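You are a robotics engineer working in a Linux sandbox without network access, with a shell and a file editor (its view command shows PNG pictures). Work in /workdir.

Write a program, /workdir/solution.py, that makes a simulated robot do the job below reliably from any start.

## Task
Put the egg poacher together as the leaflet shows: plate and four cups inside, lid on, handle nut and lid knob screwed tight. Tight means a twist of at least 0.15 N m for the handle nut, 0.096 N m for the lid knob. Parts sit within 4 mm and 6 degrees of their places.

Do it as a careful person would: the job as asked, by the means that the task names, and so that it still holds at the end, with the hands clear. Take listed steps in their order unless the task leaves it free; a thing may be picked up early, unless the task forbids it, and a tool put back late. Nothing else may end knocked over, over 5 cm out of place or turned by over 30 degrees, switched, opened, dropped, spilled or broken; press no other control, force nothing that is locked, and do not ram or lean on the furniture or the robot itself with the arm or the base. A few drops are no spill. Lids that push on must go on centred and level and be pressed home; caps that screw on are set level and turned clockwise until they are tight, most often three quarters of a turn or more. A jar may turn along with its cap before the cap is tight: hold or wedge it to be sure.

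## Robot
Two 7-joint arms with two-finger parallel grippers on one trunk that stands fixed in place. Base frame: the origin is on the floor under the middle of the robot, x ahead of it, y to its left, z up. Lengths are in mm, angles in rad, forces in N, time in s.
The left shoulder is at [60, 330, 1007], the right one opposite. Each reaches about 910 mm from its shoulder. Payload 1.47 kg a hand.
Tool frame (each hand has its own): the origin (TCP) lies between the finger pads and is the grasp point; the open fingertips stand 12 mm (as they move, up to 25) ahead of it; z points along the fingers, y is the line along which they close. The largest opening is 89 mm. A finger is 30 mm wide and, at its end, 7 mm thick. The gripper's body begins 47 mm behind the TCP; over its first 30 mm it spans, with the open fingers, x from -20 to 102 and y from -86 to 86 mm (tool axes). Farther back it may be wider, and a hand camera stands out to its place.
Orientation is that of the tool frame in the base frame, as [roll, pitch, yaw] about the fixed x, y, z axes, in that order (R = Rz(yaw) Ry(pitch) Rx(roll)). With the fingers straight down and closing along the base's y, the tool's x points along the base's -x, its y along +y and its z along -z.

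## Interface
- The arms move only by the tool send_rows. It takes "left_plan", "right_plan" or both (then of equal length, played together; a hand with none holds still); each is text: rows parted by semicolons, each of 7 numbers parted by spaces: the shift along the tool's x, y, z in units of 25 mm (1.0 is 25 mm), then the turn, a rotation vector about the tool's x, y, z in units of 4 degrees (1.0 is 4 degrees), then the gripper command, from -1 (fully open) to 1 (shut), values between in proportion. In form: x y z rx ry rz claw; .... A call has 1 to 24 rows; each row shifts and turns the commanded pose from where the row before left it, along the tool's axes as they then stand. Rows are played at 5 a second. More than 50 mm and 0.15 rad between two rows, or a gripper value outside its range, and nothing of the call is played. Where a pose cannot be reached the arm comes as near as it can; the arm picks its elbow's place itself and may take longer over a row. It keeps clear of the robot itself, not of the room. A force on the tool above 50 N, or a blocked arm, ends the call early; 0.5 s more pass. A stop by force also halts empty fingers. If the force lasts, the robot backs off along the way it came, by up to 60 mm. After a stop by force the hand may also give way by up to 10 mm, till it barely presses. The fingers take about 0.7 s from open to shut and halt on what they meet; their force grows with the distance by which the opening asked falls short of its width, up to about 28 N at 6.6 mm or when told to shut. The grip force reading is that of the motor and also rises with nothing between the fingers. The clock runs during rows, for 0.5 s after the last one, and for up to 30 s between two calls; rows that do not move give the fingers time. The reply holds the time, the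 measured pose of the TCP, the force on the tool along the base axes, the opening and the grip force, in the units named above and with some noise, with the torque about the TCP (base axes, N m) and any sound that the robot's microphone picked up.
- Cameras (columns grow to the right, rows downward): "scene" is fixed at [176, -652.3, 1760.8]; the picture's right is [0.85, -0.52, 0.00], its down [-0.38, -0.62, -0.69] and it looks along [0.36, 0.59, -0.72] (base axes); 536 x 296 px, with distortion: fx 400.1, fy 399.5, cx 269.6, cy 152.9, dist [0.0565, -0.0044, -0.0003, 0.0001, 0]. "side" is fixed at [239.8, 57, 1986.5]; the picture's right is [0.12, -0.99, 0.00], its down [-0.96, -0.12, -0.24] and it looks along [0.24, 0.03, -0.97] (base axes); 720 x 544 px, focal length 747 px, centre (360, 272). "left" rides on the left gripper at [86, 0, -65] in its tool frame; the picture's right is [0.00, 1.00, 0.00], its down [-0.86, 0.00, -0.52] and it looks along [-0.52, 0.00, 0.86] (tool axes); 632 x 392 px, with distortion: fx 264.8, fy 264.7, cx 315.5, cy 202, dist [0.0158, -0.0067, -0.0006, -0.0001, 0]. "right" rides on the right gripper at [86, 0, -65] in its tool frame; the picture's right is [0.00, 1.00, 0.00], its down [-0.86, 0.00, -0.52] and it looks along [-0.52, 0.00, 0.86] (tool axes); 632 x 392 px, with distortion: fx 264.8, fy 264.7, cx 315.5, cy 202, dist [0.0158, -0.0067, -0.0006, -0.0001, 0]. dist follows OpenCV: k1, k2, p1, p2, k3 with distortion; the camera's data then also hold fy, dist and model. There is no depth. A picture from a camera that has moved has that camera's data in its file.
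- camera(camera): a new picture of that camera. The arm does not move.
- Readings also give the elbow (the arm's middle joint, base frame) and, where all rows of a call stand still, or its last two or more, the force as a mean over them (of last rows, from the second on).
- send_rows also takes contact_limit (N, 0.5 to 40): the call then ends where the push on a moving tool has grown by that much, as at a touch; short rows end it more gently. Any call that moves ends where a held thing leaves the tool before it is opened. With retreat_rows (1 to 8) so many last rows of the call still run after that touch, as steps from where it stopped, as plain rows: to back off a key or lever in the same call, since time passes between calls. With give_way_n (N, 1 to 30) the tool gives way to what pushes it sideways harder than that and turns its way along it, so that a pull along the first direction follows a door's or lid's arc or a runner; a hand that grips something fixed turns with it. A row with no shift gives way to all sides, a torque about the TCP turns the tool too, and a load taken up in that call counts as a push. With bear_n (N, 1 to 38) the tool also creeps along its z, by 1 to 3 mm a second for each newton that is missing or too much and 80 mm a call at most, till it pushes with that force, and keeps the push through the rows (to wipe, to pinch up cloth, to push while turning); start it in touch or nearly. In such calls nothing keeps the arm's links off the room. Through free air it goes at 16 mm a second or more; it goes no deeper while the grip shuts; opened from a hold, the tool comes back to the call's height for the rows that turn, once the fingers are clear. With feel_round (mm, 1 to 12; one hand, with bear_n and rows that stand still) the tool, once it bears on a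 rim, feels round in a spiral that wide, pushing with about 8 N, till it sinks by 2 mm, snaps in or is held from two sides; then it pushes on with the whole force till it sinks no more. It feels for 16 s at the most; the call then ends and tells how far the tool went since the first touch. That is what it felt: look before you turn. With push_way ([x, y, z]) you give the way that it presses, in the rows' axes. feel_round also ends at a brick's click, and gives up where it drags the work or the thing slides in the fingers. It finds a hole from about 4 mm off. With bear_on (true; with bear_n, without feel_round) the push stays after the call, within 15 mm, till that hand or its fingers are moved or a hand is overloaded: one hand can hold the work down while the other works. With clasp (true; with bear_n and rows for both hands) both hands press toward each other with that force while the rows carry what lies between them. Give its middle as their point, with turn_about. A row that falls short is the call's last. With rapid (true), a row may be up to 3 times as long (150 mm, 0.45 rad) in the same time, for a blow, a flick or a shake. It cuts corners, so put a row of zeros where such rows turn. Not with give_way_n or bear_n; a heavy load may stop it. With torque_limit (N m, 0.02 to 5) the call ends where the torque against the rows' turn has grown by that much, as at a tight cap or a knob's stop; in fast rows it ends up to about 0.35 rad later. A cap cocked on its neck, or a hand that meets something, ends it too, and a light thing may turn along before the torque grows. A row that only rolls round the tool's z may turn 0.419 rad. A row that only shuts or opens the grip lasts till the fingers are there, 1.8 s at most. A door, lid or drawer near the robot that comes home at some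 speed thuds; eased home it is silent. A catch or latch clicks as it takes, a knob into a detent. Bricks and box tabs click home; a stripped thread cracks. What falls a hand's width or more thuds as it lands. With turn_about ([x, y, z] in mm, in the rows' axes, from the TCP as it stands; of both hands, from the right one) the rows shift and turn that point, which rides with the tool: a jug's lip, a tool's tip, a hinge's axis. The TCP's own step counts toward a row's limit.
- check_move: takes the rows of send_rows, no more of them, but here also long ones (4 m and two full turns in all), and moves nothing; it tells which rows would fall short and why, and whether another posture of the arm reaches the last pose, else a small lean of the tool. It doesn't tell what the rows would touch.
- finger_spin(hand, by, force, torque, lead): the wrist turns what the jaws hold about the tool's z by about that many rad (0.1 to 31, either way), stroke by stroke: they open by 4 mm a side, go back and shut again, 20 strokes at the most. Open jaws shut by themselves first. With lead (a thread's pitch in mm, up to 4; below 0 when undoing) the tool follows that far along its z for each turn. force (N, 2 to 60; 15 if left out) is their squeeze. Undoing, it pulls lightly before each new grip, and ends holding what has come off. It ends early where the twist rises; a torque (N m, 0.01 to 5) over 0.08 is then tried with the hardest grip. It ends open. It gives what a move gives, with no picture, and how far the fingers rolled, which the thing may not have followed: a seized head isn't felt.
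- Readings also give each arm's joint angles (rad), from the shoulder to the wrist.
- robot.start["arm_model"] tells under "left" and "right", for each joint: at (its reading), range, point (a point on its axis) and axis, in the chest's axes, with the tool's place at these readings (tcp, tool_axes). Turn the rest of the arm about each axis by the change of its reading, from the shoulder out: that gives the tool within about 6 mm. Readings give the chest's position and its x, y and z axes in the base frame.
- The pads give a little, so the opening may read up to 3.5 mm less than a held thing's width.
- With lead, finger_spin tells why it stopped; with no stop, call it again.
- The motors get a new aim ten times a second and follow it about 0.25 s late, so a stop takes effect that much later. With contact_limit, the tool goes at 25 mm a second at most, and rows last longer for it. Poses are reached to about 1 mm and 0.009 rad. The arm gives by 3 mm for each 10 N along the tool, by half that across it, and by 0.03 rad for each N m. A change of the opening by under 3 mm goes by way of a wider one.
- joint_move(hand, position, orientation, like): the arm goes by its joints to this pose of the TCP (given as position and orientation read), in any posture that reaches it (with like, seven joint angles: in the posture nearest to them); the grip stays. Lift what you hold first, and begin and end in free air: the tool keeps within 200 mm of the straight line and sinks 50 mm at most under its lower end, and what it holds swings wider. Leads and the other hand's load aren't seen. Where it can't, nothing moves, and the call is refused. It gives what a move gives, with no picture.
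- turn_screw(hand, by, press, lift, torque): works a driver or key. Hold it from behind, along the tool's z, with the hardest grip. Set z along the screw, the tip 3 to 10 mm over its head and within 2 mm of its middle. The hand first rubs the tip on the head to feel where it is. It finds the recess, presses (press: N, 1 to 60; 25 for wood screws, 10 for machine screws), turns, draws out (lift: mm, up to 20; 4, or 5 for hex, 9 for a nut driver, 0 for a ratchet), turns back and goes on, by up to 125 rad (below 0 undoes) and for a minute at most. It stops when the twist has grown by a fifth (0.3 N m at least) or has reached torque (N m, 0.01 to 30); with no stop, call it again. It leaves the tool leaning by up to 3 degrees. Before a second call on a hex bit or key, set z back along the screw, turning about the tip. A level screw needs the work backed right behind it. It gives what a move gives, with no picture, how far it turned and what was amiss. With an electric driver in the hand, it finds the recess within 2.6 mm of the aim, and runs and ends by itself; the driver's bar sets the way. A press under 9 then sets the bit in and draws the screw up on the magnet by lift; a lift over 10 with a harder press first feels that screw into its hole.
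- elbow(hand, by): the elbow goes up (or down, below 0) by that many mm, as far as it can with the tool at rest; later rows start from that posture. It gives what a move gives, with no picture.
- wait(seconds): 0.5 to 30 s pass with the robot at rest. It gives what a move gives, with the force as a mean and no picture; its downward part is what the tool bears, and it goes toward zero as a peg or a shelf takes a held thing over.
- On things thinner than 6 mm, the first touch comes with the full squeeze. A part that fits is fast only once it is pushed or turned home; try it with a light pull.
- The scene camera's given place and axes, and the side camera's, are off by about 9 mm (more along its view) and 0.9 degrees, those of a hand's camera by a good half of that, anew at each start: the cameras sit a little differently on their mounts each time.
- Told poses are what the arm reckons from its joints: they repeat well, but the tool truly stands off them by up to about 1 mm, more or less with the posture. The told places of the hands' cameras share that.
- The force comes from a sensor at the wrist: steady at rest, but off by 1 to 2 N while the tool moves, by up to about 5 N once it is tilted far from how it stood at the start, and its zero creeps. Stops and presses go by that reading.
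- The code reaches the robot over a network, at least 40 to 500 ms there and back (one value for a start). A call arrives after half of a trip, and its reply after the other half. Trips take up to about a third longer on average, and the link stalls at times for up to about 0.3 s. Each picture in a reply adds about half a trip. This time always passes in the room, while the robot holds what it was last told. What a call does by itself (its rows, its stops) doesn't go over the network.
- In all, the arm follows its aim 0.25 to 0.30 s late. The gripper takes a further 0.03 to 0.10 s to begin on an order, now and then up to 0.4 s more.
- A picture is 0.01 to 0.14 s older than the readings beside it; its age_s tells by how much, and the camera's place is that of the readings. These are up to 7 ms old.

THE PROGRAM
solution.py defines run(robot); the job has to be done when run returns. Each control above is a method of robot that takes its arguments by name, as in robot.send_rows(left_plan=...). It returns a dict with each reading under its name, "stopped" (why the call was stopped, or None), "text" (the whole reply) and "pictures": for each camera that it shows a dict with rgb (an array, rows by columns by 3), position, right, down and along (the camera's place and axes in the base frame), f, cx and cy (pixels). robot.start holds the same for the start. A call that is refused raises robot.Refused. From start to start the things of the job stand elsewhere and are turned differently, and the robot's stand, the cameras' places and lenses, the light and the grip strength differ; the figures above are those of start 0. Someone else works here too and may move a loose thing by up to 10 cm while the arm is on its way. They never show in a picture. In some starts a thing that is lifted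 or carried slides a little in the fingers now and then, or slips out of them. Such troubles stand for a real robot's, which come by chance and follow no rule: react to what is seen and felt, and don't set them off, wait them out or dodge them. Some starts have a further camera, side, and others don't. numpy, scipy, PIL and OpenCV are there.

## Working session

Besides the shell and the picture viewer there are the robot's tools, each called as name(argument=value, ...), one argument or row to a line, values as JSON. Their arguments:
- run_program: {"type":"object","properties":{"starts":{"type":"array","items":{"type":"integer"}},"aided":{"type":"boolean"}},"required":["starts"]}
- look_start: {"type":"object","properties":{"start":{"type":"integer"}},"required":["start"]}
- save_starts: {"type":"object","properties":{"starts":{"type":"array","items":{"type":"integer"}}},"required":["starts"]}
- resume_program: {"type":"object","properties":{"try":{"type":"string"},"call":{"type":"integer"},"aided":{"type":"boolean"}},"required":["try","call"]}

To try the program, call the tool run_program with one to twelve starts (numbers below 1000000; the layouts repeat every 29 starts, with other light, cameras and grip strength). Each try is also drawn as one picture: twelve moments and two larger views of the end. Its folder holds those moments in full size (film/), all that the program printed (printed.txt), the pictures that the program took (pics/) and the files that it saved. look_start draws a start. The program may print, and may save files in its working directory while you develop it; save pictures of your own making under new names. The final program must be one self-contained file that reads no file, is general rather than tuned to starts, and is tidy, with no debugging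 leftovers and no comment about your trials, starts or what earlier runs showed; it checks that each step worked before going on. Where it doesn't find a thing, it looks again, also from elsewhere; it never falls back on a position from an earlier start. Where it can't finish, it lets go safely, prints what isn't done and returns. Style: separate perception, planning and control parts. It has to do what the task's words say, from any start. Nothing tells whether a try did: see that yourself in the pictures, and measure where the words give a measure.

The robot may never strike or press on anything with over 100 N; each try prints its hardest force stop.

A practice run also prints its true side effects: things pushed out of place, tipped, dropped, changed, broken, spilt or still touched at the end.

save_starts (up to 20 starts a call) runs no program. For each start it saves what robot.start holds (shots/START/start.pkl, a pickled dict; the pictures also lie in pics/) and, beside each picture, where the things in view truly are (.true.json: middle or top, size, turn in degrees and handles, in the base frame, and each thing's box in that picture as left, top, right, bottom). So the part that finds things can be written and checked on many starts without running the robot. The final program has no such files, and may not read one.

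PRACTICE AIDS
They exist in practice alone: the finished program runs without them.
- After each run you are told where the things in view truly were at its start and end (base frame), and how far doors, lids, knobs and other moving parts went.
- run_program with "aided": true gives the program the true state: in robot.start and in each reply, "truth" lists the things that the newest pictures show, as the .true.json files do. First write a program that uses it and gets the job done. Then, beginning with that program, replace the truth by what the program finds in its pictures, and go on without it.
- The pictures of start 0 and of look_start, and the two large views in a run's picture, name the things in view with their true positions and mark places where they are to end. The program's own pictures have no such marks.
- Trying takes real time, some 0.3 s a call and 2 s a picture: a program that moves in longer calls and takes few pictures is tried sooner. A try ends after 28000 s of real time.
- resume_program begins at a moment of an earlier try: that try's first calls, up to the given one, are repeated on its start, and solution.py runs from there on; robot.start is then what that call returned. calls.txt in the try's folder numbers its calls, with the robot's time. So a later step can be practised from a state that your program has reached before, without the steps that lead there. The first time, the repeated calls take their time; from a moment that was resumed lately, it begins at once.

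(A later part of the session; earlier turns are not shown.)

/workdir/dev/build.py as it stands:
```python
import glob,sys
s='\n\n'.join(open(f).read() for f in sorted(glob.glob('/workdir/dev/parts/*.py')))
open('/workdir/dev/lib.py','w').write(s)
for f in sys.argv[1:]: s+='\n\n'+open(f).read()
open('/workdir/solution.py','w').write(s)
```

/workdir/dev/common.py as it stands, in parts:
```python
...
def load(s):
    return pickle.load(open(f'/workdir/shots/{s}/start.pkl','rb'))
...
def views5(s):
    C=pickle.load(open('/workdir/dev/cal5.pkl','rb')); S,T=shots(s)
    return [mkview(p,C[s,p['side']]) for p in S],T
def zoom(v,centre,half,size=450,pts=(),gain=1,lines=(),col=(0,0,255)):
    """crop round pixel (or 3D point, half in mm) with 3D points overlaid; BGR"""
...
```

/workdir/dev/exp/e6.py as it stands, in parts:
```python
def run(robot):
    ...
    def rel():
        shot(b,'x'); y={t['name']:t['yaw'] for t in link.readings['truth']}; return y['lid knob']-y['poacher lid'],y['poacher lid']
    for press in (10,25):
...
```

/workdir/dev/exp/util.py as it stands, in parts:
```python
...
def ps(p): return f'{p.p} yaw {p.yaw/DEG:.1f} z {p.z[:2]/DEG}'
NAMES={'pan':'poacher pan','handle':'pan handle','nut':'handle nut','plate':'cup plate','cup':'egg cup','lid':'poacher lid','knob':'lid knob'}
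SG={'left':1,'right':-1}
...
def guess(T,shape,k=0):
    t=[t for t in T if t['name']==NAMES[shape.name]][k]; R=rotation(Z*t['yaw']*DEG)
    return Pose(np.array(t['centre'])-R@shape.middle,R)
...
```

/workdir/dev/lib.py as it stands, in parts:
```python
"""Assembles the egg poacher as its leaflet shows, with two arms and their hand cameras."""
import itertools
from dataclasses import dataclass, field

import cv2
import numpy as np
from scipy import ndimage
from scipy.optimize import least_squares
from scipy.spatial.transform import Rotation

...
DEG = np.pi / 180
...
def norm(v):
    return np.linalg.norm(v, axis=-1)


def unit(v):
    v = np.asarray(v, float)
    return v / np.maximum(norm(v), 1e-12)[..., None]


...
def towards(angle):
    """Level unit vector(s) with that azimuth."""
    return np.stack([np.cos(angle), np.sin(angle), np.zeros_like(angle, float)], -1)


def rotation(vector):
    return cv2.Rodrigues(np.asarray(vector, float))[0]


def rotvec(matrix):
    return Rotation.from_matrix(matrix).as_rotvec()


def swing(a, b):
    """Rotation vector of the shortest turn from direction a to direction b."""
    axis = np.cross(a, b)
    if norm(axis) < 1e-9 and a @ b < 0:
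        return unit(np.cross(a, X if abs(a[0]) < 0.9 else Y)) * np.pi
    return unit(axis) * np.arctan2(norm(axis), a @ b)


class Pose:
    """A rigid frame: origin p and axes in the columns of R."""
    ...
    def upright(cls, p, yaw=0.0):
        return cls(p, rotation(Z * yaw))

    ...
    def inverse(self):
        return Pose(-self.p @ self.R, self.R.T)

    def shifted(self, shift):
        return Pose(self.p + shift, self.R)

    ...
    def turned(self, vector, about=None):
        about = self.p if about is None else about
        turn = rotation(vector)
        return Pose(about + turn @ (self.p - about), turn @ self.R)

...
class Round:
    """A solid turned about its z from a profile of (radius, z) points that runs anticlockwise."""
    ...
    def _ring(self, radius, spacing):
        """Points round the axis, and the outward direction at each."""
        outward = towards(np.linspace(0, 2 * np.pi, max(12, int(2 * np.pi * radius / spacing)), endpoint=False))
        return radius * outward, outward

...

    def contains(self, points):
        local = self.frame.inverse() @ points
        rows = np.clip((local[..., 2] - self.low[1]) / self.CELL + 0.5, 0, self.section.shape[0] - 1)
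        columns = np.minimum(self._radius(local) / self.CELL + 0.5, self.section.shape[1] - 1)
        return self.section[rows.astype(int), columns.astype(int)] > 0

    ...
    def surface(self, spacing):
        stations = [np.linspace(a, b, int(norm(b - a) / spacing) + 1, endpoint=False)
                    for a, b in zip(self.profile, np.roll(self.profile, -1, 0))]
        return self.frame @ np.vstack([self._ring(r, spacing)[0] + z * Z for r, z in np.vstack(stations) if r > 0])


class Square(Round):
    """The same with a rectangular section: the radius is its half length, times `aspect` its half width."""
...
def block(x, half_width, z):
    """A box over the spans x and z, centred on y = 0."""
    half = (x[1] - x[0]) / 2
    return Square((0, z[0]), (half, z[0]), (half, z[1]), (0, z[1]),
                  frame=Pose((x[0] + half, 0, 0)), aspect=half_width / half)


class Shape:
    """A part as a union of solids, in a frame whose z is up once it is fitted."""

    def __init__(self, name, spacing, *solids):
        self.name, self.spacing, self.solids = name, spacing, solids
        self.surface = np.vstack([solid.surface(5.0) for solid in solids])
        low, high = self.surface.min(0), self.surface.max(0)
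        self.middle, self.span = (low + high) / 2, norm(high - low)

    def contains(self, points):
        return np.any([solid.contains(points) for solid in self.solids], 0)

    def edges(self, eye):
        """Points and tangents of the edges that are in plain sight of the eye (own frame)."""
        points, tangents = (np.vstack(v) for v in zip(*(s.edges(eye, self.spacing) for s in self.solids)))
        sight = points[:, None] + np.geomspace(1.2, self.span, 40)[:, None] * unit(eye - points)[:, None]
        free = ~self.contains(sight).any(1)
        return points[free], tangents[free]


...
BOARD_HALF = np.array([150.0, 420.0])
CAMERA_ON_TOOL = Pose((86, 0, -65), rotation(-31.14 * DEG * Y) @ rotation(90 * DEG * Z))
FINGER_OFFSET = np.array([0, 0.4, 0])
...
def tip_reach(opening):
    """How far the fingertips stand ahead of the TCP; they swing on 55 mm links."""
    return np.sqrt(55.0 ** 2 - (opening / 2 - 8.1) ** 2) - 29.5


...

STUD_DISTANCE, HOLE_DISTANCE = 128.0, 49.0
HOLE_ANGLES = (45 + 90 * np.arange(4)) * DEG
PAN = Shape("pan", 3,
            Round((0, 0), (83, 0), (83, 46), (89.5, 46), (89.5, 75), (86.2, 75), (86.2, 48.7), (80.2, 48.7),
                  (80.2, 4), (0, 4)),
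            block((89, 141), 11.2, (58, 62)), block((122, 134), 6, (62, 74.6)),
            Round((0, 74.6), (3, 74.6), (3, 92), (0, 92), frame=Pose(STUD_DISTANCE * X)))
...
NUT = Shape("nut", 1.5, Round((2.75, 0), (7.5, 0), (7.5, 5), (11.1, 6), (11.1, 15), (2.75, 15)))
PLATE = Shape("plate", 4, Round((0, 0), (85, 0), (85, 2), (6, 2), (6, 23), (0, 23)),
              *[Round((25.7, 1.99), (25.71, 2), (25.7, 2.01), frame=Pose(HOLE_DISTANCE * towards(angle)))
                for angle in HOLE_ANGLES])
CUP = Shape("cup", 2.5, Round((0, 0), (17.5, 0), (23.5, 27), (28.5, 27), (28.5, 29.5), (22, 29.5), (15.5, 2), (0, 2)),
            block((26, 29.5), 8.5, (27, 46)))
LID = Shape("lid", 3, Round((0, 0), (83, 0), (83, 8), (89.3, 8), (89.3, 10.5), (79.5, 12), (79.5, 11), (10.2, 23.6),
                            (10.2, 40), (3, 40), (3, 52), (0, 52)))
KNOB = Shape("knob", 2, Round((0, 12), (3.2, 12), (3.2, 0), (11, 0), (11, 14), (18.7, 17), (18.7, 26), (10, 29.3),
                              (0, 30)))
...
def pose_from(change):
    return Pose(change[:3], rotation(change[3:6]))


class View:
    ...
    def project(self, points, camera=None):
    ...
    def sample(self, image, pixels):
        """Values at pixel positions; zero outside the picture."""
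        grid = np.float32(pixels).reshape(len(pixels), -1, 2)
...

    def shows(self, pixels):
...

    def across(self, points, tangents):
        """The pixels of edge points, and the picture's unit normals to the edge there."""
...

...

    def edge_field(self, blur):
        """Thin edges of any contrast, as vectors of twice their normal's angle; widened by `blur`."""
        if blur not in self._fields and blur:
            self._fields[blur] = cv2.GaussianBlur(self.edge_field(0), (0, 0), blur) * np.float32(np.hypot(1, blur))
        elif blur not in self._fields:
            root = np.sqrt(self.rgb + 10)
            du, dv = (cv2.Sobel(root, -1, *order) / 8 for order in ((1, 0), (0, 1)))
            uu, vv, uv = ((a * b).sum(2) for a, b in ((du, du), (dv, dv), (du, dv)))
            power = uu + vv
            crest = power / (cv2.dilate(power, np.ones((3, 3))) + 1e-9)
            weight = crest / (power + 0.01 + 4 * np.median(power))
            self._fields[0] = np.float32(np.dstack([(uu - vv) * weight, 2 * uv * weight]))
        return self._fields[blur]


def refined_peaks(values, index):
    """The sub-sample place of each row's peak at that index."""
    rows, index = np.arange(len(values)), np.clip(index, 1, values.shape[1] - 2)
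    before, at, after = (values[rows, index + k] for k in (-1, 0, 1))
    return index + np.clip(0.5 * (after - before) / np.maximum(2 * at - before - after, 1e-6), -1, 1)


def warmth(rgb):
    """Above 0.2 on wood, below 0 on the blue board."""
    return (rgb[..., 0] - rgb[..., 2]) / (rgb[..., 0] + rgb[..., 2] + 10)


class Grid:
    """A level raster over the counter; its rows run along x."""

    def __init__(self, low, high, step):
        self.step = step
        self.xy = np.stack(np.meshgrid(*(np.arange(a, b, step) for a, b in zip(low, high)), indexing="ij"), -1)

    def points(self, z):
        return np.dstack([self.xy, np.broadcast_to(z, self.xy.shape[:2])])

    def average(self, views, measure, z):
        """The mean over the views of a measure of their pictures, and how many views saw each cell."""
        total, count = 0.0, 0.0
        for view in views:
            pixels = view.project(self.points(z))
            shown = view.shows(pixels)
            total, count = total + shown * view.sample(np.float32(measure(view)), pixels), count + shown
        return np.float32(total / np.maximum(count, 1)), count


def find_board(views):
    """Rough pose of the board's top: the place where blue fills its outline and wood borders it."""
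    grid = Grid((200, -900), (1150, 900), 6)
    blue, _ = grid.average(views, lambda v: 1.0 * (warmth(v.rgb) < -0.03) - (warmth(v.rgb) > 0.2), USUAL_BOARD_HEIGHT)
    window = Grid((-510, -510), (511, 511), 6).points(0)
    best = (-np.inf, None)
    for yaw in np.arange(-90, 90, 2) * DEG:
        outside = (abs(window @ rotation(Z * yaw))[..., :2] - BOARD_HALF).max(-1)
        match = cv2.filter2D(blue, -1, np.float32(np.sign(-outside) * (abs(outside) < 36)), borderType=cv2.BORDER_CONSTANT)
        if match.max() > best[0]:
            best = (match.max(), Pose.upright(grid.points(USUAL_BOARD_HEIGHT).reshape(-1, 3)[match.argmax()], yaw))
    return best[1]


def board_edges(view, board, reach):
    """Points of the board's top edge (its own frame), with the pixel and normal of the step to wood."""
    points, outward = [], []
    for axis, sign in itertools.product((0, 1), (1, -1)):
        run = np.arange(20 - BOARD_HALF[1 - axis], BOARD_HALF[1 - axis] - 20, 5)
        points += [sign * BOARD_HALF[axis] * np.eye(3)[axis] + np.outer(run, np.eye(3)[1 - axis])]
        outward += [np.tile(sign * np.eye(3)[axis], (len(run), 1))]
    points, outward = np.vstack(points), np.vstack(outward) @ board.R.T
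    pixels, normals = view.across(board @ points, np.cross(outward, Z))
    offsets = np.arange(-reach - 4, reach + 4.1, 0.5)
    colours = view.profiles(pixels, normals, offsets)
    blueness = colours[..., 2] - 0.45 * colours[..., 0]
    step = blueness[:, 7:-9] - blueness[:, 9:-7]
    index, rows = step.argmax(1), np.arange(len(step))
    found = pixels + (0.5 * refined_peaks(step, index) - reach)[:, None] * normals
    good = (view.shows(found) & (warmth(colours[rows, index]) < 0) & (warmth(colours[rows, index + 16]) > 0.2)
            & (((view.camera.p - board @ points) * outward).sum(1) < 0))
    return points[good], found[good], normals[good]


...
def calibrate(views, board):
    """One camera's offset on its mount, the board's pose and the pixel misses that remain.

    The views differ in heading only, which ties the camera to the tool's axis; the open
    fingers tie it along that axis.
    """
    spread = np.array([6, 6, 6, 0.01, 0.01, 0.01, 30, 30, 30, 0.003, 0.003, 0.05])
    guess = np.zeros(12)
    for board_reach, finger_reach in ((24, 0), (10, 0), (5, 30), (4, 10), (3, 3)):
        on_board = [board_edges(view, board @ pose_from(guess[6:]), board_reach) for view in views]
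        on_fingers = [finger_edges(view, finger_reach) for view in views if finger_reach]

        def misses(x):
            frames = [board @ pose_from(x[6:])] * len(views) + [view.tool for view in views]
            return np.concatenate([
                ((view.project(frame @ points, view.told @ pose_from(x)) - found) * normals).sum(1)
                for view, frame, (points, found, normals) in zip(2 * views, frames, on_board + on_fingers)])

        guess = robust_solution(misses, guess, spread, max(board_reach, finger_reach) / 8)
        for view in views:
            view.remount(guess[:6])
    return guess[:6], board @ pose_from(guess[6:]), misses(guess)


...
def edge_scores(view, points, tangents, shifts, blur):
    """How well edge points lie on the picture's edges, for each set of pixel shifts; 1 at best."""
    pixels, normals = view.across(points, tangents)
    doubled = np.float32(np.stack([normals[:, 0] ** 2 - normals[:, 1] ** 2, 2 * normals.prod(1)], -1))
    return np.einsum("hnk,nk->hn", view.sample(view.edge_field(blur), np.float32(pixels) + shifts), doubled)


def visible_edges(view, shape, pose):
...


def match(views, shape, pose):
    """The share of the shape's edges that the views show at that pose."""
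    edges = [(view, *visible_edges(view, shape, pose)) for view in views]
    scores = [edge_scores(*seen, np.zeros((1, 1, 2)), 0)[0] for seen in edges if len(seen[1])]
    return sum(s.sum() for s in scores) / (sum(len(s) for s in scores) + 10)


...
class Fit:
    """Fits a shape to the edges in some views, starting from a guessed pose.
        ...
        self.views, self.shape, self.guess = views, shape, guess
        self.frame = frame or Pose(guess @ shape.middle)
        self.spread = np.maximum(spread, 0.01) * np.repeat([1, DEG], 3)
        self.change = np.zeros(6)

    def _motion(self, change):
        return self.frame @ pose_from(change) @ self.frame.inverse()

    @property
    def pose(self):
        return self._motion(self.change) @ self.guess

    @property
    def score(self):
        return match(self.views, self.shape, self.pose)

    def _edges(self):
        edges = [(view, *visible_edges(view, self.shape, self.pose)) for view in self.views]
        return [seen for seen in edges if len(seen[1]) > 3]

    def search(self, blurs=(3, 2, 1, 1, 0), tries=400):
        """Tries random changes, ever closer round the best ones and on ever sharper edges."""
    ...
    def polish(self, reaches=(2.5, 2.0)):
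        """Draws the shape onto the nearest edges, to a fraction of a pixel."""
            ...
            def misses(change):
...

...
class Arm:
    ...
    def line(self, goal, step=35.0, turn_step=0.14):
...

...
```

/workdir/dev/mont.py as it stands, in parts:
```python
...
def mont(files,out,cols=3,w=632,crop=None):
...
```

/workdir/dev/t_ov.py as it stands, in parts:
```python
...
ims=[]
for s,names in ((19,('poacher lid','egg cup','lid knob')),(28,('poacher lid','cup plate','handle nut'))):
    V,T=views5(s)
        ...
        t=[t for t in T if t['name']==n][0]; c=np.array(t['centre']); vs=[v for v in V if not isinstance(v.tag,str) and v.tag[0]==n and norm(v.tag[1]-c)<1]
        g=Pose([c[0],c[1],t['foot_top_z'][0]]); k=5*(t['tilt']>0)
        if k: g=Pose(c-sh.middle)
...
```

View /tmp/m.png

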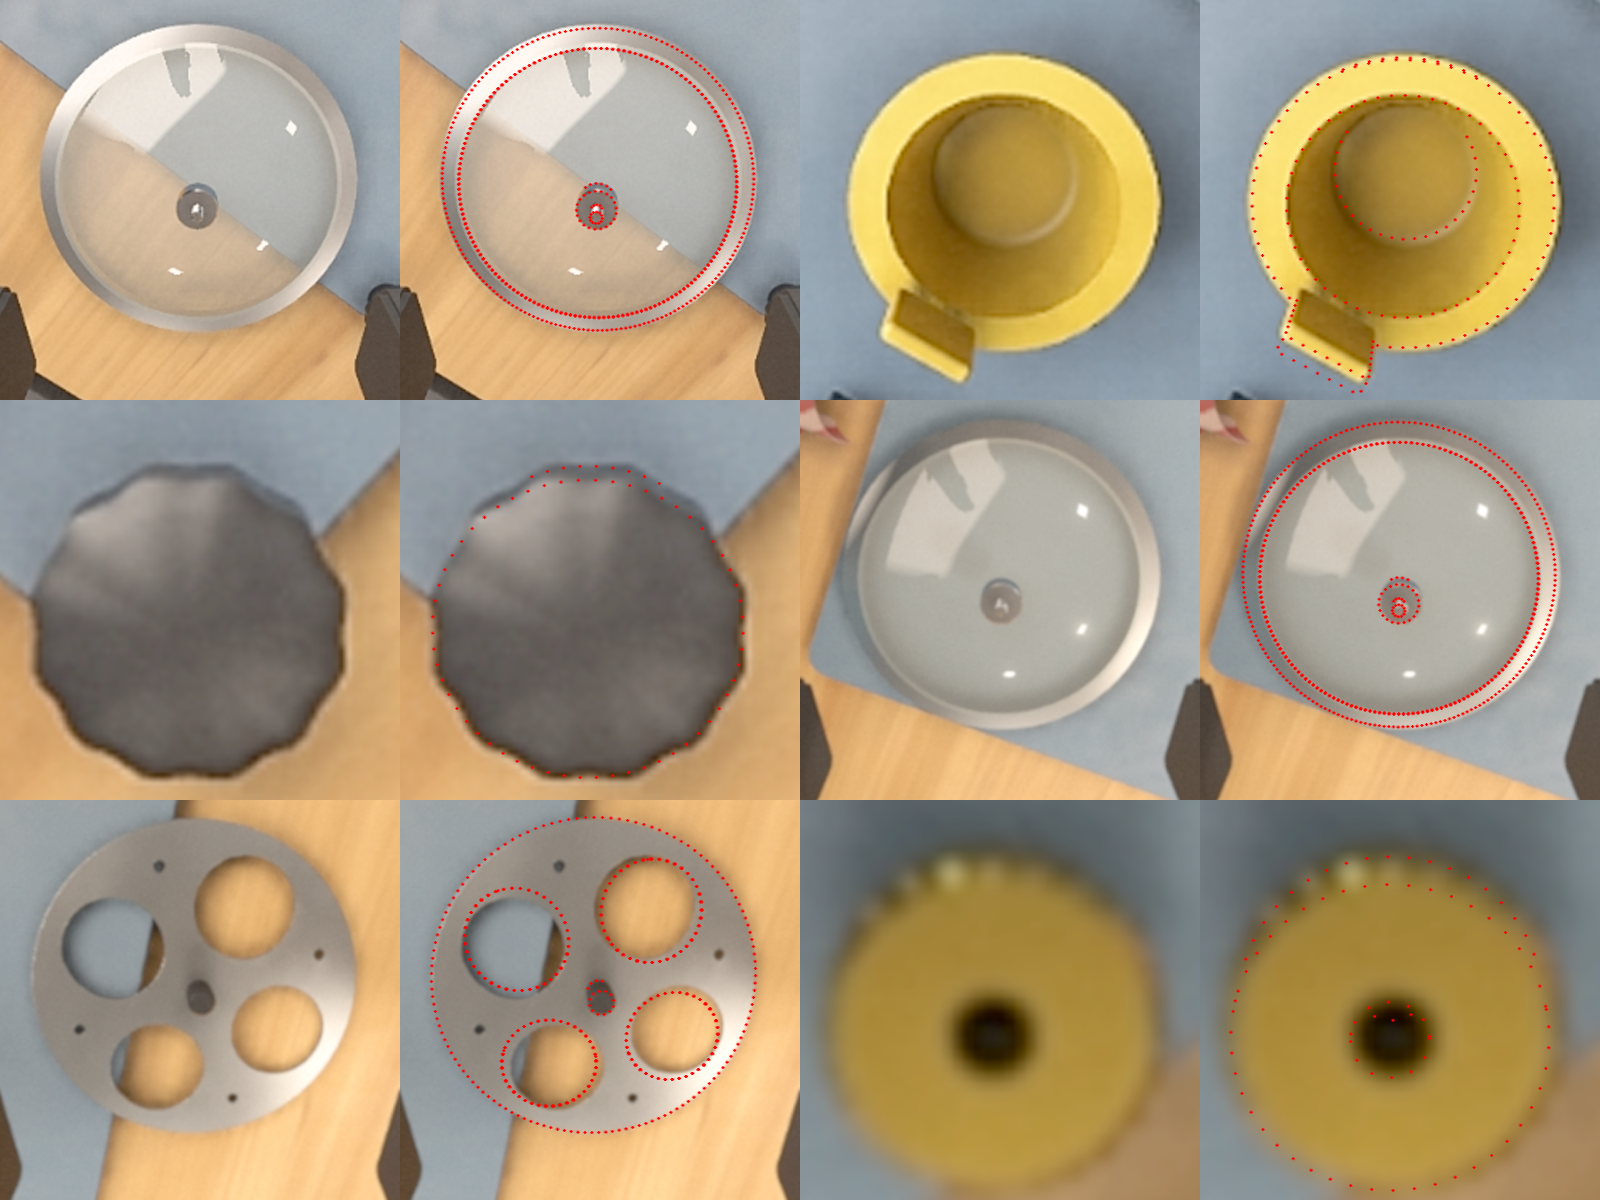

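```bash
cd /workdir/dev; export OMP_NUM_THREADS=1 OPENBLAS_NUM_THREADS=1; cat > t_rz.py <<'EOF'
import sys
from lib import *; from common import *; from mont import mont
SP={'poacher lid':(LID,(70,96),(-4,22)),'egg cup':(CUP,(10,36),(12,38)),'lid knob':(KNOB,(0,26),(8,34)),'handle nut':(NUT,(0,26),(-4,22)),'poacher pan':(PAN,(72,98),(60,86)),'poacher pan ':(PAN,(72,98),(35,61)),'poacher lid ':(LID,(0,26),(20,46)),'cup plate':(PLATE,(0,26),(0,26))}
acc={n:0 for n in SP}
for s in S5:
    V,T=views5(s)
    for n,(sh,rr,zz) in SP.items():
      for t in [t for t in T if t['name']==n.strip() and t['tilt']==0][:2]:
        c=np.array(t['centre']); vs=[v for v in V if not isinstance(v.tag,str) and (v.tag[0]==n.strip() and norm(v.tag[1]-c)<1 or sh is PAN and v.tag[0] in('pan','stud') and v.side=='right')]
        if len(vs)<2: continue
        g=Pose.upright([c[0],c[1]+26*(sh is PAN),t['foot_top_z'][0]],t['yaw']*DEG)
        p=Fit(vs,sh,g,np.array([2,2,0,0,0,0.])).search().polish().pose
        r,z,a=np.meshgrid(np.arange(*rr,.25)+.01,np.arange(*zz,.25),np.arange(0,360,10)*DEG); P=(r[...,None]*towards(a)+z[...,None]*Z).reshape(-1,36,3); Tn=towards(a+np.pi/2).reshape(-1,36,3)
        for v in V:
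            if v.side!=vs[0].side or norm(v.camera.p-c)>300 or not v.shows(v.project(c[None]))[0]: continue
            px,nn=v.across(p.p+P,Tn); f=v.sample(v.edge_field(0),px)
            acc[n]=acc[n]+np.maximum(f[...,0]*(nn[...,0]**2-nn[...,1]**2)+f[...,1]*2*nn.prod(-1),0).mean(1).reshape(104,104)
ims=[]
for n,(sh,rr,zz) in SP.items():
    a=acc[n]/acc[n].max(); pk=np.argwhere((a==cv2.dilate(a,np.ones((9,9))))&(a>.4)); print(n,[(rr[0]+j/4,zz[0]+i/4,round(float(a[i,j]),2)) for i,j in pk.tolist()])
    ims.append(cv2.applyColorMap(cv2.resize(np.uint8(a[::-1]*255),(260,260)),cv2.COLORMAP_TURBO))
mont(ims,'/tmp/m.png',4,260)
EOF
python3 t_rz.py
```

```text
poacher lid [(76.25, -1.5, 0.41), (95.25, 2.75, 0.79), (80.0, 9.25, 0.87), (91.25, 9.25, 1.0), (82.25, 10.0, 0.69), (95.75, 11.5, 0.58), (83.5, 21.75, 0.46)]
egg cup [(19.0, 22.75, 0.4), (29.75, 28.0, 1.0), (22.25, 28.5, 0.98)]
lid knob [(19.0, 25.25, 1.0)]
handle nut [(15.0, 3.0, 0.44), (11.5, 14.0, 0.89), (2.75, 15.0, 1.0)]
poacher pan [(76.5, 60.0, 0.48), (85.0, 60.0, 0.67), (79.5, 61.0, 0.52), (81.75, 64.5, 0.6), (91.5, 65.25, 0.52), (80.25, 67.75, 0.55), (79.5, 69.75, 0.55), (90.5, 74.75, 1.0), (86.25, 75.0, 0.88), (81.5, 76.0, 0.42), (83.75, 83.75, 0.52), (79.25, 85.5, 0.5)]
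poacher pan  [(72.25, 35.0, 0.41), (90.75, 35.0, 0.58), (86.75, 37.0, 0.62), (93.0, 42.75, 0.75), (80.0, 49.25, 0.87), (86.25, 49.5, 1.0), (83.0, 50.0, 0.5), (89.5, 50.25, 0.83), (96.25, 58.5, 0.53), (85.0, 59.75, 0.8), (79.5, 60.75, 0.62), (92.25, 60.75, 0.58)]
poacher lid  [(11.0, 26.25, 0.92), (11.0, 37.5, 0.98), (2.75, 39.25, 0.53), (10.25, 39.25, 1.0)]
cup plate [(23.75, 1.25, 0.43), (6.75, 1.75, 0.72), (11.25, 2.5, 0.43), (5.75, 21.5, 1.0)]
```

View /tmp/m.png

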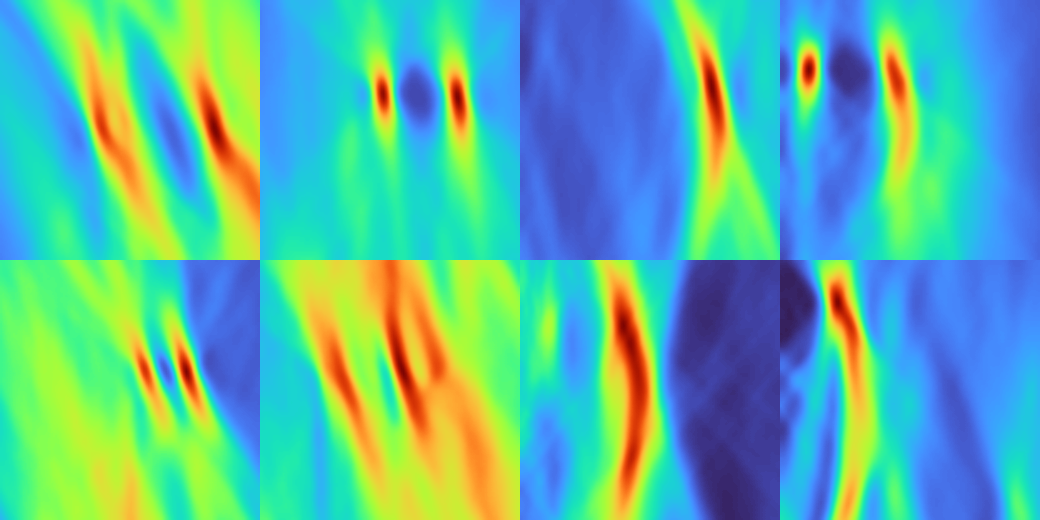

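```bash
cd /workdir/dev; export OMP_NUM_THREADS=1 OPENBLAS_NUM_THREADS=1; cat > t_col.py <<'EOF'
from lib import *; from common import *; from mont import mont
ims=[]
def col(v,P):
    px=v.project(P); ok=v.shows(px); return v.sample(v.rgb,px)[ok]
def feat(c): c=c+6; return np.stack([np.log(c[:,0]/c[:,1]),np.log(c[:,1]/c[:,2]),np.log(c.mean(1))],1)
rng=np.random.default_rng(0); FH={s:Pose(p,R) for s,t,p,R in pickle.load(open('fit_handle.pkl','rb'))}
for s in S5:
    V,T=views5(s); V=[v for v in V if isinstance(v.tag,str)]; b=[np.array(t['centre']) for t in T if 'board' in t['name']][0]
    C={}
    P=np.c_[rng.uniform(-300,250,3000)+b[0],rng.uniform(-540,540,3000)+b[1],np.full(3000,745)]
    for t in T:
        if 'board' not in t['name']: P=P[norm(P-t['centre'])>max(t['size'])/2+35]
    P=P[(P[:,0]<b[0]+150)|(P[:,1]<b[1]-330)]; C['bg']=P
    for n,r,dz in (('egg cup',20,0),('handle nut',8,5),('lid knob',12,10)):
        C[n]=np.vstack([np.array(t['centre'])+dz*Z+towards(rng.uniform(0,7,30))*rng.uniform(.5*r,r,(30,1)) for t in T if t['name']==n])
    if s in FH: C['h']=FH[s]@np.c_[rng.uniform(50,160,60),rng.uniform(-5,5,(60,2))]
    im=np.full((600,380,3),255,np.uint8)
    for x in np.arange(-.5,1.3,.25): cv2.line(im,(int(100+x*200),0),(int(100+x*200),600),(200,200,200) if x else (0,0,0))
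    for y in np.arange(0,2.1,.5): cv2.line(im,(0,int(330-y*150)),(380,int(330-y*150)),(200,200,200) if y else (0,0,0))
    for (n,P),k in zip(C.items(),((170,170,170),(0,200,230),(0,150,0),(255,0,0),(0,0,220))):
        for f in feat(np.vstack([col(v,P) for v in V])):
            cv2.circle(im,(int(100+f[0]*200),int(330-f[1]*150)),1,k,-1); cv2.circle(im,(int(100+f[1]*100),int(600-(f[2]-2.6)*70)),1,k,-1)
    ims.append(im)
mont(ims,'/tmp/m.png',5,300)
EOF
python3 t_col.py
```

```text
(no output)
```

View /tmp/m.png

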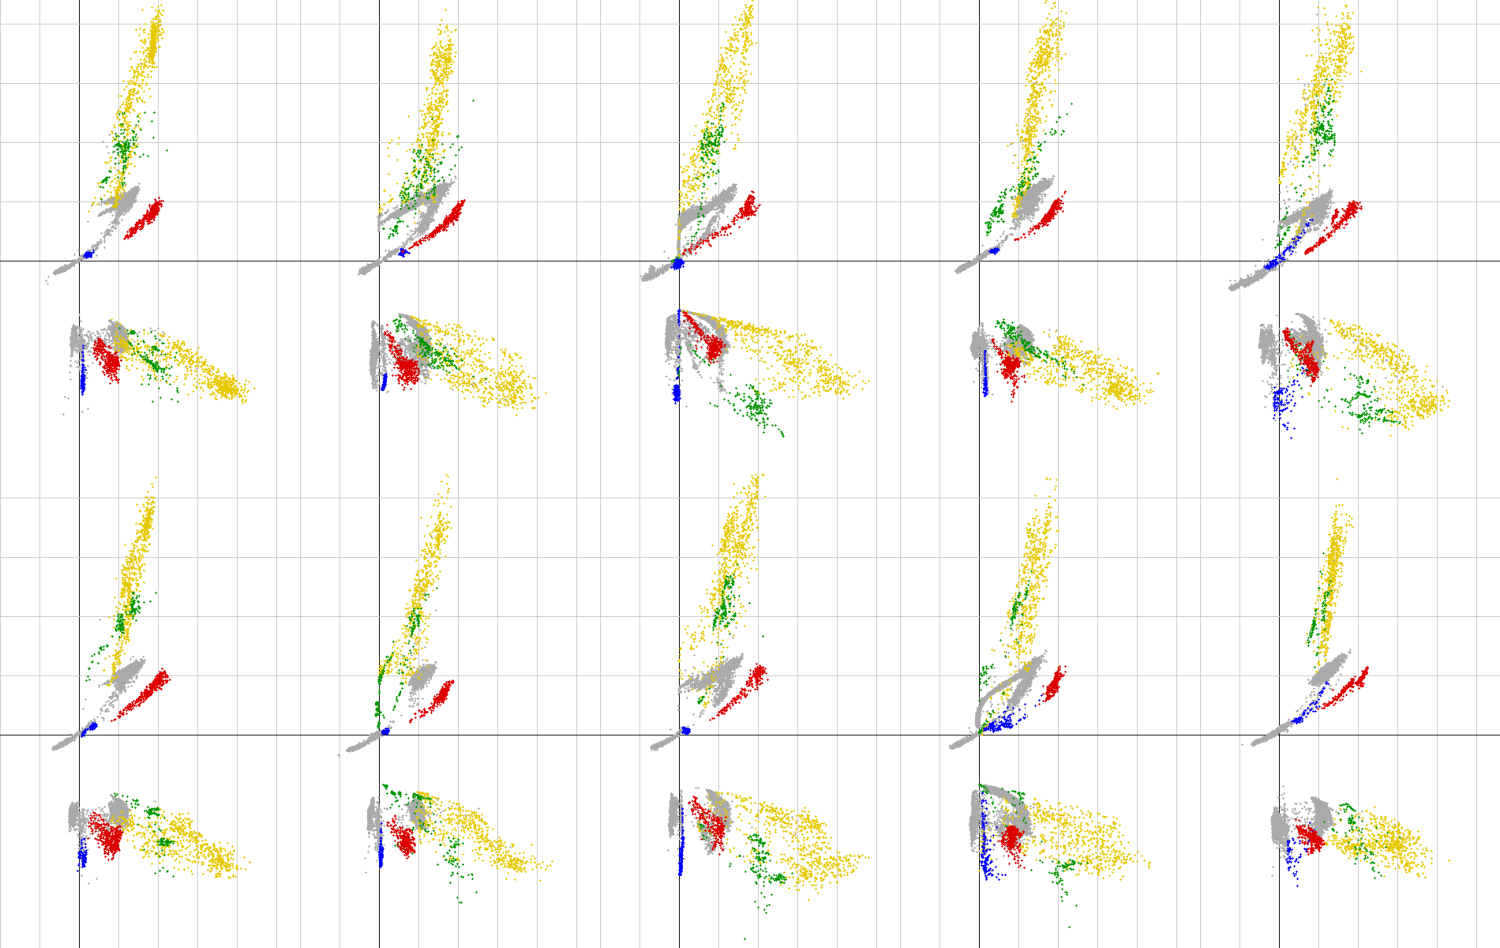

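```bash
cd /workdir/dev; export OMP_NUM_THREADS=1 OPENBLAS_NUM_THREADS=1; cp -r parts parts_old; python3 - <<'EOF'
s=open('parts/00_head.py').read()
s=s.replace('''import itertools
from dataclasses import dataclass, field
''','''import copy
import itertools
from dataclasses import dataclass
from functools import cached_property
''').replace("from scipy import ndimage\nfrom scipy.optimize import least_squares\n","")
s=s.replace('''def rotation(vector):''','''def level_distance(a, b):
    return norm((a - b)[..., :2])


def full_circle(count):
    return np.arange(count) * 2 * np.pi / count


def rotation(vector):''')
open('parts/00_head.py','w').write(s)

s=open('parts/04_solids.py').read()
s=s.replace("towards(np.linspace(0, 2 * np.pi, max(12, int(2 * np.pi * radius / spacing)), endpoint=False))","towards(full_circle(max(12, int(2 * np.pi * radius / spacing))))")
s=s.replace('''    def contains(self, points):
        local =''','''    def moved(self, motion):
        twin = copy.copy(self)
        twin.frame = motion @ self.frame
        return twin

    def contains(self, points):
        local =''')
s=s[:s.index('class Shape:')]+'''def hole_rim(radius, centre):
    return Round((radius, -0.01), (radius + 0.01, 0), (radius, 0.01), frame=Pose(centre))


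class Shape:
    """A union of solids; its edges are sampled every `spacing` mm."""

    def __init__(self, spacing, *solids):
        self.spacing, self.solids = spacing, solids
        self.surface = np.vstack([solid.surface(1.7 * spacing) for solid in solids])
        self.box = np.array([self.surface.min(0), self.surface.max(0)])
        self.middle, self.span = self.box.mean(0), norm(self.box[1] - self.box[0])

    def contains(self, points):
        return np.any([solid.contains(points) for solid in self.solids], 0)

    def edges(self, eye):
        """Points and tangents of the edges that are in plain sight of the eye (own frame)."""
        points, tangents = (np.vstack(v) for v in zip(*(s.edges(eye, self.spacing) for s in self.solids)))
        sight = points[:, None] + np.geomspace(1.2, self.span, 32)[:, None] * unit(eye - points)[:, None]
        free = ~self.contains(sight).any(1)
        return points[free], tangents[free]


@dataclass
class Hold:
    """A place to pinch a part: its middle, its width, and how far past the middle the fingertips go."""

    centre: tuple
    width: float
    depth: float
    sides: int = 24
    for_fitting: bool = True


class Part(Shape):
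    """A piece of the poacher, in a frame whose z is up once it is fitted.

    `body` is round about `axis`, and the `features` on it repeat every `period`. Seen from above,
    its plainest outline lies at the height `outline` and it has the `colour` that this measure
    picks out. `tilts` lists how it may lie: (degrees from upright, in how many directions).
    """

    def __init__(self, name, spacing, body, *features, outline, tilts, holds=(), colour=None,
                 axis=Z, period=2 * np.pi):
        super().__init__(spacing, body, *features)
        self.body = Shape(spacing, body)
        self.features = Shape(spacing, *features) if features else None
        self.name, self.outline, self.tilts, self.holds = name, outline, tilts, holds
        self.colour, self.axis, self.period = colour, axis, period
'''
open('parts/04_solids.py','w').write(s)

s=open('parts/05_models.py').read()
hand=s[s.index('CAMERA_ON_TOOL'):s.index('STUD_DISTANCE')]
open('parts/06_hand.py','w').write(hand+'''def hand_boxes(width, opening):
    """Boxes (tool frame) round all that the hand sweeps as it comes in at that opening and shuts to that width."""
    tip, half = tip_reach(width), opening / 2
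    fingers = [[(-15, width / 2, -50), (15, half + 7, tip)], [(-17, width / 2, -50), (17, half + 16, tip - 8)]]
    mirrored = [[(low[0], -high[1], low[2]), (high[0], -low[1], high[2])] for low, high in fingers]
    behind = [[(back, -wide, end), (front, wide, start)] for back, front, wide, start, end in (
        (-17, 17, half + 28, tip - 43, -80), (-10, 10, half + 42, tip - 54, -90), (-10, 10, 54 + 0.72 * half, tip - 61, -100),
        (-26, 36, 53, -46, -150), (-59, 0, 20, -77, -120), (36, 110, 15, -62, -125), (-42, 42, 52, -100, -280))]
    return np.array(fingers + mirrored + behind, float)


def box_points(boxes, per_edge=2):
    """A lattice of points through each box; just the corners by default."""
    shares = np.array(list(itertools.product(np.linspace(0, 1, per_edge), repeat=3)))
    return (boxes[:, :1] + shares * (boxes[:, 1:] - boxes[:, :1])).reshape(-1, 3)


def any_within(points, boxes, margin):
    for low, high in [(boxes[:, 0].min(0), boxes[:, 1].max(0))]:
        points = points[((points > low - margin) & (points < high + margin)).all(1)]
    return ((points[:, None] > boxes[:, 0] - margin) & (points[:, None] < boxes[:, 1] + margin)).all(2).any()
'''.replace('''    for low, high in [(boxes[:, 0].min(0), boxes[:, 1].max(0))]:
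        points = points[((points > low - margin) & (points < high + margin)).all(1)]
''','''    points = points[((points > boxes[:, 0].min(0) - margin) & (points < boxes[:, 1].max(0) + margin)).all(1)]
'''))
open('parts/05_models.py','w').write('''def warmth(rgb):
    """Above 0.2 on wood, below 0 on the blue board."""
    return (rgb[..., 0] - rgb[..., 2]) / (rgb[..., 0] + rgb[..., 2] + 10)


def tint(rgb):
    """About zero on both the counter and the board, above zero on yellow, below it on red-brown."""
    unclipped = np.clip((252 - rgb[..., 0]) / 12, 0, 1)
    return unclipped * (np.log(rgb + 6) @ np.float32([-1.7, 2.7, -1.0]))


def yellowness(rgb):
    return np.clip(tint(rgb) / 0.6, 0, 1)


def brownness(rgb):
    return np.clip(1 - abs(tint(rgb) + 0.4) / 0.4, 0, 1)


def blackness(rgb):
    return np.clip(1 - abs(warmth(rgb)) / 0.4, 0, 1) * np.clip(1.3 - rgb.mean(-1) / 130, 0, 1)


USUAL_BOARD_HEIGHT, BOARD_THICKNESS, BOARD_BEVEL = 750.0, 10.0, 1.6
BOARD_HALF = np.array([150.0, 420.0])
BOARD_RIBS = Shape(2, *[block((-114, -76), 5, (0, 12)).moved(Pose(y * Y)) for y in (-215, -345)])
LEAFLET = Shape(8, block((0, 300), 210, (-2, 0)).moved(Pose(R=rotation(-62 * DEG * Y))))

PAN_STUD = 128 * X
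PLATE_HOLES = [Pose.upright(49 * towards(angle), angle) for angle in full_circle(4) + 45 * DEG]

PAN = Part("pan", 3,
           Round((0, 0), (83, 0), (83, 46), (90, 46), (90.4, 75), (86.2, 75), (86.2, 49.5), (80, 49.5), (80, 4), (0, 4)),
           block((90, 141), 11.2, (58, 62)), block((122, 134), 6, (62, 74.6)),
           Round((0, 74.6), (3, 74.6), (3, 92), (0, 92), frame=Pose(PAN_STUD)),
           outline=75, tilts=[(0, 1)])
HANDLE = Part("handle", 2,
              Round((0, 38), (8.3, 38), (11.7, 46), (11.7, 160), (7.8, 168), (0, 168),
                    frame=Pose(R=rotation(90 * DEG * Y))),
              Square((7.75, -7.5), (12.9, -7.5), (12.9, 7.5), (6.15, 7.5), (6.15, -5.5)), block((12.9, 38), 7.8, (-4.2, 4.2)),
              outline=0, tilts=[(0, 2)], colour=brownness, axis=X,
              holds=[Hold((0, 0, 0), 26, 6, sides=2), Hold((95, 0, 0), 23.4, 8, for_fitting=False),
                     Hold((135, 0, 0), 23.4, 8, for_fitting=False)])
NUT = Part("handle nut", 1.5, Round((2.75, 0), (7.5, 0), (7.5, 5), (11.2, 6), (11.2, 14.8), (2.75, 14.8)),
           outline=13, tilts=[(0, 1), (58, 12), (180, 1)], colour=yellowness,
           holds=[Hold((0, 0, 10.5), 22.4, 5.5), Hold((0, 0, 2), 15, 2.5, for_fitting=False)])
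PLATE = Part("plate", 3.5, Round((0, 0), (85, 0), (85, 2), (6.8, 2), (6.4, 22.5), (0, 22.5)),
             *[hole_rim(25.7, hole.p + 2 * Z) for hole in PLATE_HOLES],
             outline=2, tilts=[(0, 1), (5, 4)], period=np.pi / 2, holds=[Hold((0, 0, 14), 14, 9)])
CUP = Part("cup", 2.5, Round((0, 0), (17.5, 0), (23.5, 25.5), (29.5, 25.5), (29.5, 28.4), (22.2, 28.4), (15.5, 2), (0, 2)),
           block((24.3, 27.5), 8.5, (28.4, 46)),
           outline=26, tilts=[(0, 1), (20, 6), (69, 12), (160, 6)], colour=yellowness,
           holds=[Hold((0, 0, 27), 57.6, 4), Hold((0, 0, 8), 39, 5, for_fitting=False)])
LID = Part("lid", 3, Round((0, 0), (83, 0), (83, 7), (91, 7), (91, 9.7), (80, 10.2), (80, 9.2), (11, 25), (10.7, 39.3),
                           (3, 39.3), (3, 52), (0, 52)),
           outline=9, tilts=[(0, 1), (5, 4)], holds=[Hold((0, 0, 34), 22, 6)])
KNOB = Part("lid knob", 2, Round((0, 12), (3.2, 12), (3.2, 0), (11, 0), (11, 14), (18.9, 17), (18.9, 25.5), (10, 29.3), (0, 30)),
            outline=23, tilts=[(0, 1), (65, 12), (180, 1)], colour=blackness,
            holds=[Hold((0, 0, 21.5), 37.4, 7.5), Hold((0, 0, 5), 22, 5, for_fitting=False)])
''')

s=open('parts/10_view.py').read()
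a=s.index('    def edge_field'); b=s.index('def refined_peaks')
s=s[:a]+'''    def edge_field(self, blur):
        if blur not in self._fields:
            self._fields[blur] = widened(self.edge_field(0), blur) if blur else thin_edges(self.rgb)
        return self._fields[blur]


def thin_edges(rgb):
    """Edges of any contrast, as vectors of twice their normal's angle."""
    root = np.sqrt(rgb + 10)
    du, dv = (cv2.Sobel(root, -1, *order) / 8 for order in ((1, 0), (0, 1)))
    uu, vv, uv = ((a * b).sum(2) for a, b in ((du, du), (dv, dv), (du, dv)))
    power = uu + vv
    crest = power / (cv2.dilate(power, np.ones((3, 3))) + 1e-9)
    weight = crest / (power + 0.01 + 4 * np.median(np.append(power[power > 0], 0)))
    return np.float32(np.dstack([(uu - vv) * weight, 2 * uv * weight]))


def widened(field, blur):
    return cv2.GaussianBlur(field, (0, 0), blur) * np.float32(np.hypot(1, blur))


def doubled(normals):
    return np.float32(np.stack([normals[:, 0] ** 2 - normals[:, 1] ** 2, 2 * normals.prod(1)], -1))


'''+s[b:]
a=s.index('def warmth'); b=s.index('def board_edges')
s=s[:a]+'''class Grid:
    """A level raster; its rows run along x."""

    def __init__(self, low, high, step):
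        self.xy = np.stack(np.meshgrid(*(np.arange(a, b + 1e-6, step) for a, b in zip(low[:2], high[:2])), indexing="ij"), -1)

    def points(self, z=0.0):
        return np.dstack([self.xy, np.broadcast_to(z, self.xy.shape[:2])])

    def average(self, views, measure, z):
        """The mean over the views of a measure of what they show at that height (channels last)."""
        total, count = 0.0, 0.3
        for view in views:
            pixels = view.project(self.points(z))
            shown = view.shows(pixels)[..., None]
            total, count = total + shown * np.atleast_3d(measure(view.sample(view.rgb, pixels))), count + shown
        return np.float32(total / count)


def correlate(image, template):
    return sum(cv2.filter2D(image[..., k].copy(), -1, np.float32(layer), borderType=cv2.BORDER_CONSTANT)
               for k, layer in enumerate(np.moveaxis(np.atleast_3d(template), 2, 0)))


def find_board(views):
    """Rough pose of the board's top: the place where blue fills its outline and wood borders it."""
    grid, window = Grid((200, -900), (1150, 900), 6), Grid((-510, -510), (510, 510), 6).points()
    blue = grid.average(views, lambda rgb: 1.0 * (warmth(rgb) < -0.03) - (warmth(rgb) > 0.2), USUAL_BOARD_HEIGHT)
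    best = (-np.inf, None)
    for yaw in np.arange(-90, 90, 2) * DEG:
        outside = (abs(window @ rotation(Z * yaw))[..., :2] - BOARD_HALF).max(-1)
        fits = correlate(blue, np.sign(-outside) * (abs(outside) < 36))
        if fits.max() > best[0]:
            best = (fits.max(), Pose.upright(grid.points(USUAL_BOARD_HEIGHT).reshape(-1, 3)[fits.argmax()], yaw))
    return best[1]


'''+s[b:]
s=s.replace("return guess[:6], board @ pose_from(guess[6:]), misses(guess)","return guess[:6], (board @ pose_from(guess[6:])).shifted(BOARD_BEVEL * Z), misses(guess)")
open('parts/10_view.py','w').write(s)

s=open('parts/11_fit.py').read()
s=s.replace("    doubled = np.float32(np.stack([normals[:, 0] ** 2 - normals[:, 1] ** 2, 2 * normals.prod(1)], -1))\n","").replace("+ shifts), doubled)","+ shifts), doubled(normals))")
s=s.replace("def match(views, shape, pose):","def match(views, shape, pose, blur=0):").replace("np.zeros((1, 1, 2)), 0)[0]","np.zeros((1, 1, 2)), blur)[0]")
s=s.replace('''    @property
    def score(self):
        return match(self.views, self.shape, self.pose)
''','''    def score(self, blur=0):
        return match(self.views, self.shape, self.pose, blur)
''')
open('parts/11_fit.py','w').write(s)
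EOF
cat > parts/12_find.py <<'EOF'
def template(part, yaw, step):
    """A part as seen from above, centred on its body: two channels of edges and one of colour."""
    half = step * np.ceil((norm(part.box - part.body.middle).max() + 15) / step)
    layers = np.zeros((int(2 * half / step) + 1,) * 2 + (3,), np.float32)
    pose = Pose.upright((half, half, 0), yaw) @ Pose(-part.body.middle)
    points, tangents = part.edges(part.middle + (1, 1, 3000))
    level = (abs(points[:, 2] - part.outline) < 8) & (abs(tangents[:, 2]) < 0.5)
    rows, columns, _ = np.int32(np.round(pose @ points[level] / step)).T
    np.add.at(layers[..., :2], (rows, columns), doubled((tangents[level] @ pose.R.T)[:, :2] * [1, -1]) / level.sum())
    inside = cv2.fillConvexPoly(np.zeros(layers.shape[:2], np.uint8),
                                cv2.convexHull(np.int32(np.round(pose @ part.body.surface / step))[:, 1::-1].copy()), 1)
    around = abs(cv2.distanceTransform(1 - inside, cv2.DIST_L2, 3) * step - 10) < 5
    layers[..., 2] = inside / inside.sum() - around / around.sum()
    return layers


def likely_places(views, part, scene, near, reach, count):
    """Upright poses of the body's middle where the views look most like that part, the best first."""
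    step = 2.5
    grid = Grid(near - reach, near + reach, step)
    colour = part.colour or (lambda rgb: np.zeros(rgb.shape[:2]))
    seen = grid.average(views, lambda rgb: np.dstack([widened(thin_edges(rgb), 1), colour(rgb)]),
                        scene.support(grid.points()) + part.outline - part.box[0, 2])
    yaws = np.arange(0, part.period, 5 * DEG) if part in (HANDLE, PLATE) else [0.0]
    likeness = np.array([correlate(seen, template(part, yaw, step)) for yaw in yaws])
    best, places = np.where(scene.may_hold(grid.points()), likeness.max(0), -1), []
    for _ in range(count):
        row, column = np.unravel_index(best.argmax(), best.shape)
        places.append((best[row, column], Pose.upright(grid.points()[row, column], yaws[likeness[:, row, column].argmax()])))
        best[norm(grid.xy - grid.xy[row, column]) < part.body.span / 2] = -1
    return places


def spun(views, part, pose):
    """The poses, turned about the part's axis, at which its features show best."""
    if part.features is None:
        return [pose]
    radius = norm(np.cross(part.features.surface, part.axis)).max()
    poses = [pose @ Pose(R=rotation(part.axis * angle))
             for angle in np.linspace(0, part.period, int(part.period * radius / 2.5), endpoint=False)]
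    scores = np.array([match(views, part.features, pose, 1) for pose in poses])
    peaks = np.flatnonzero((scores >= np.maximum(np.roll(scores, 1), np.roll(scores, -1))))
    return [poses[i] for i in sorted(peaks, key=lambda i: -scores[i])[:3] if scores[i] >= scores.max() - 0.15]


def levelled(pose, part):
    """The pose made exactly level, unless it leans as much as the board's edge would make it; else None."""
    foot = level_distance(part.surface[part.surface[:, 2] < part.box[0, 2] + 1], part.middle).max()
    correction = swing(pose.z, Z * np.sign(pose.z[2]))
    if norm(correction) < BOARD_THICKNESS / (4 * foot) and part is not HANDLE:
        return pose.turned(correction, pose @ (part.outline * Z))
    return None


def identify(views, part, place, scene):
    """The best fit of a part whose body lies about at that place, whichever way up it is."""
    rough = []
    for tilt, count in part.tilts:
        for yaw in place.yaw + full_circle(count):
            start = Pose.upright(place.p, yaw) @ Pose(R=rotation(tilt * DEG * Y)) @ Pose(-part.body.middle)
            sway = min(8.0, 500 / part.body.span)
            rough.append(Fit(views, part.body, scene.rested(part.body, start), (4, 4, 3, sway, sway, sway)).search((3, 2, 1), 250))
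    fits = []
    for fit in sorted(rough, key=lambda fit: -fit.score(1))[:4 if part.features is None else 2]:
        pose = Fit(views, part.body, fit.pose, (1.5, 1.5, 1.5, 4, 4, 4)).search((1, 1, 0)).polish().pose
        fits += [Fit(views, part, turned, (1, 1, 1, 3, 3, 3)).search((1, 0)).polish() for turned in spun(views, part, pose)]
    best = max(fits, key=Fit.score)
    level = levelled(best.pose, part)
    return Fit(views, part, level, (1, 1, 0.5, 0, 0, 2)).polish() if level else best


def best_views(views, point, count=3):
    showing = [view for view in views if view.shows(view.project(point + 15 * towards(full_circle(4)))).all()]
    return sorted(showing, key=lambda view: norm(view.camera.p - point))[:count]
EOF
cat > parts/15_scene.py <<'EOF'
class Thing:
    """A part and what is known of where it is: on the counter, or fitted to its host."""

    def __init__(self, part):
        self.part, self.host, self.local = part, None, None
        self.seen_by = None

    @property
    def pose(self):
        return self.host.pose @ self.local if self.host else self.local

    @pose.setter
    def pose(self, pose):
        self.local = self.host.pose.inverse() @ pose if self.host else pose

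    @property
    def middle(self):
        return self.pose @ self.part.body.middle

    def attach(self, host):
        pose, self.host = self.pose, host
        self.pose = pose


class Scene:
    """The counter with the board, the leaflet and the things whose place is known."""

    AREA = np.array([(-400, -590), (310, 590)])

    def __init__(self, board):
        self.board, self.things = board, []
        self.leaflet = None

    def _on_board(self, points, margin=0.0):
        return (abs(self.board.inverse() @ points)[..., :2] < BOARD_HALF + margin).all(-1)

    def ground(self, points):
        return self.board.p[2] - BOARD_THICKNESS * ~self._on_board(points)

    def support(self, points):
        return self.ground(points)

    def rested(self, shape, pose):
        points = pose @ shape.surface
        return pose.shifted((self.support(points) - points[:, 2]).max() * Z)

    def may_hold(self, points):
        local = (self.board.inverse() @ points)[..., :2]
        free = ((local > self.AREA[0]) & (local < self.AREA[1])).all(-1)
        behind = self.leaflet.inverse() @ points
        free &= (behind[..., 0] < 0) | (abs(behind[..., 1]) > LEAFLET.box[1, 1])
        for thing in self.things:
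            local = thing.pose.inverse() @ (points * [1, 1, 0] + thing.middle * Z)
            body = thing.part.body
            free &= (norm(local - np.clip(local, *thing.part.box)) > 5 if thing.part is HANDLE
                     else level_distance(points, thing.middle) > body.box[1, 0] + 5)
        return free
EOF
python3 build.py; cat > t_leaf.py <<'EOF'
from lib import *; from common import *; from mont import mont
ims=[]
for s in (3,19,26):
    V,T=views5(s); V=[v for v in V if isinstance(v.tag,str)]; b=[np.array(t['centre']) for t in T if 'board' in t['name']][0]
    f=max((Fit(V,LEAFLET,Pose(b+[184,y,-11]),(8,12,2,0,3,1)).search((6,4,3,2,1,0)).polish() for y in (-40,0,40)),key=Fit.score); print(s,f.score(),f.pose.p-b,rotvec(f.pose.R)/DEG)
    v=V[4]; ims.append(zoom(v,[316,196],316,500,pts=visible_edges(v,LEAFLET,f.pose)[0])[95:405])
mont(ims,'/tmp/m.png',3,500)
EOF
python3 t_leaf.py
```

```text
3 0.47894895 [177.39 -32.66 -10.97] [-0.    1.1  -1.01]
19 0.52716136 [175.27  -3.17  -9.94] [0.   2.03 0.86]
26 0.5997399 [180.8    0.26  -8.64] [ 0.    2.46 -0.16]
```

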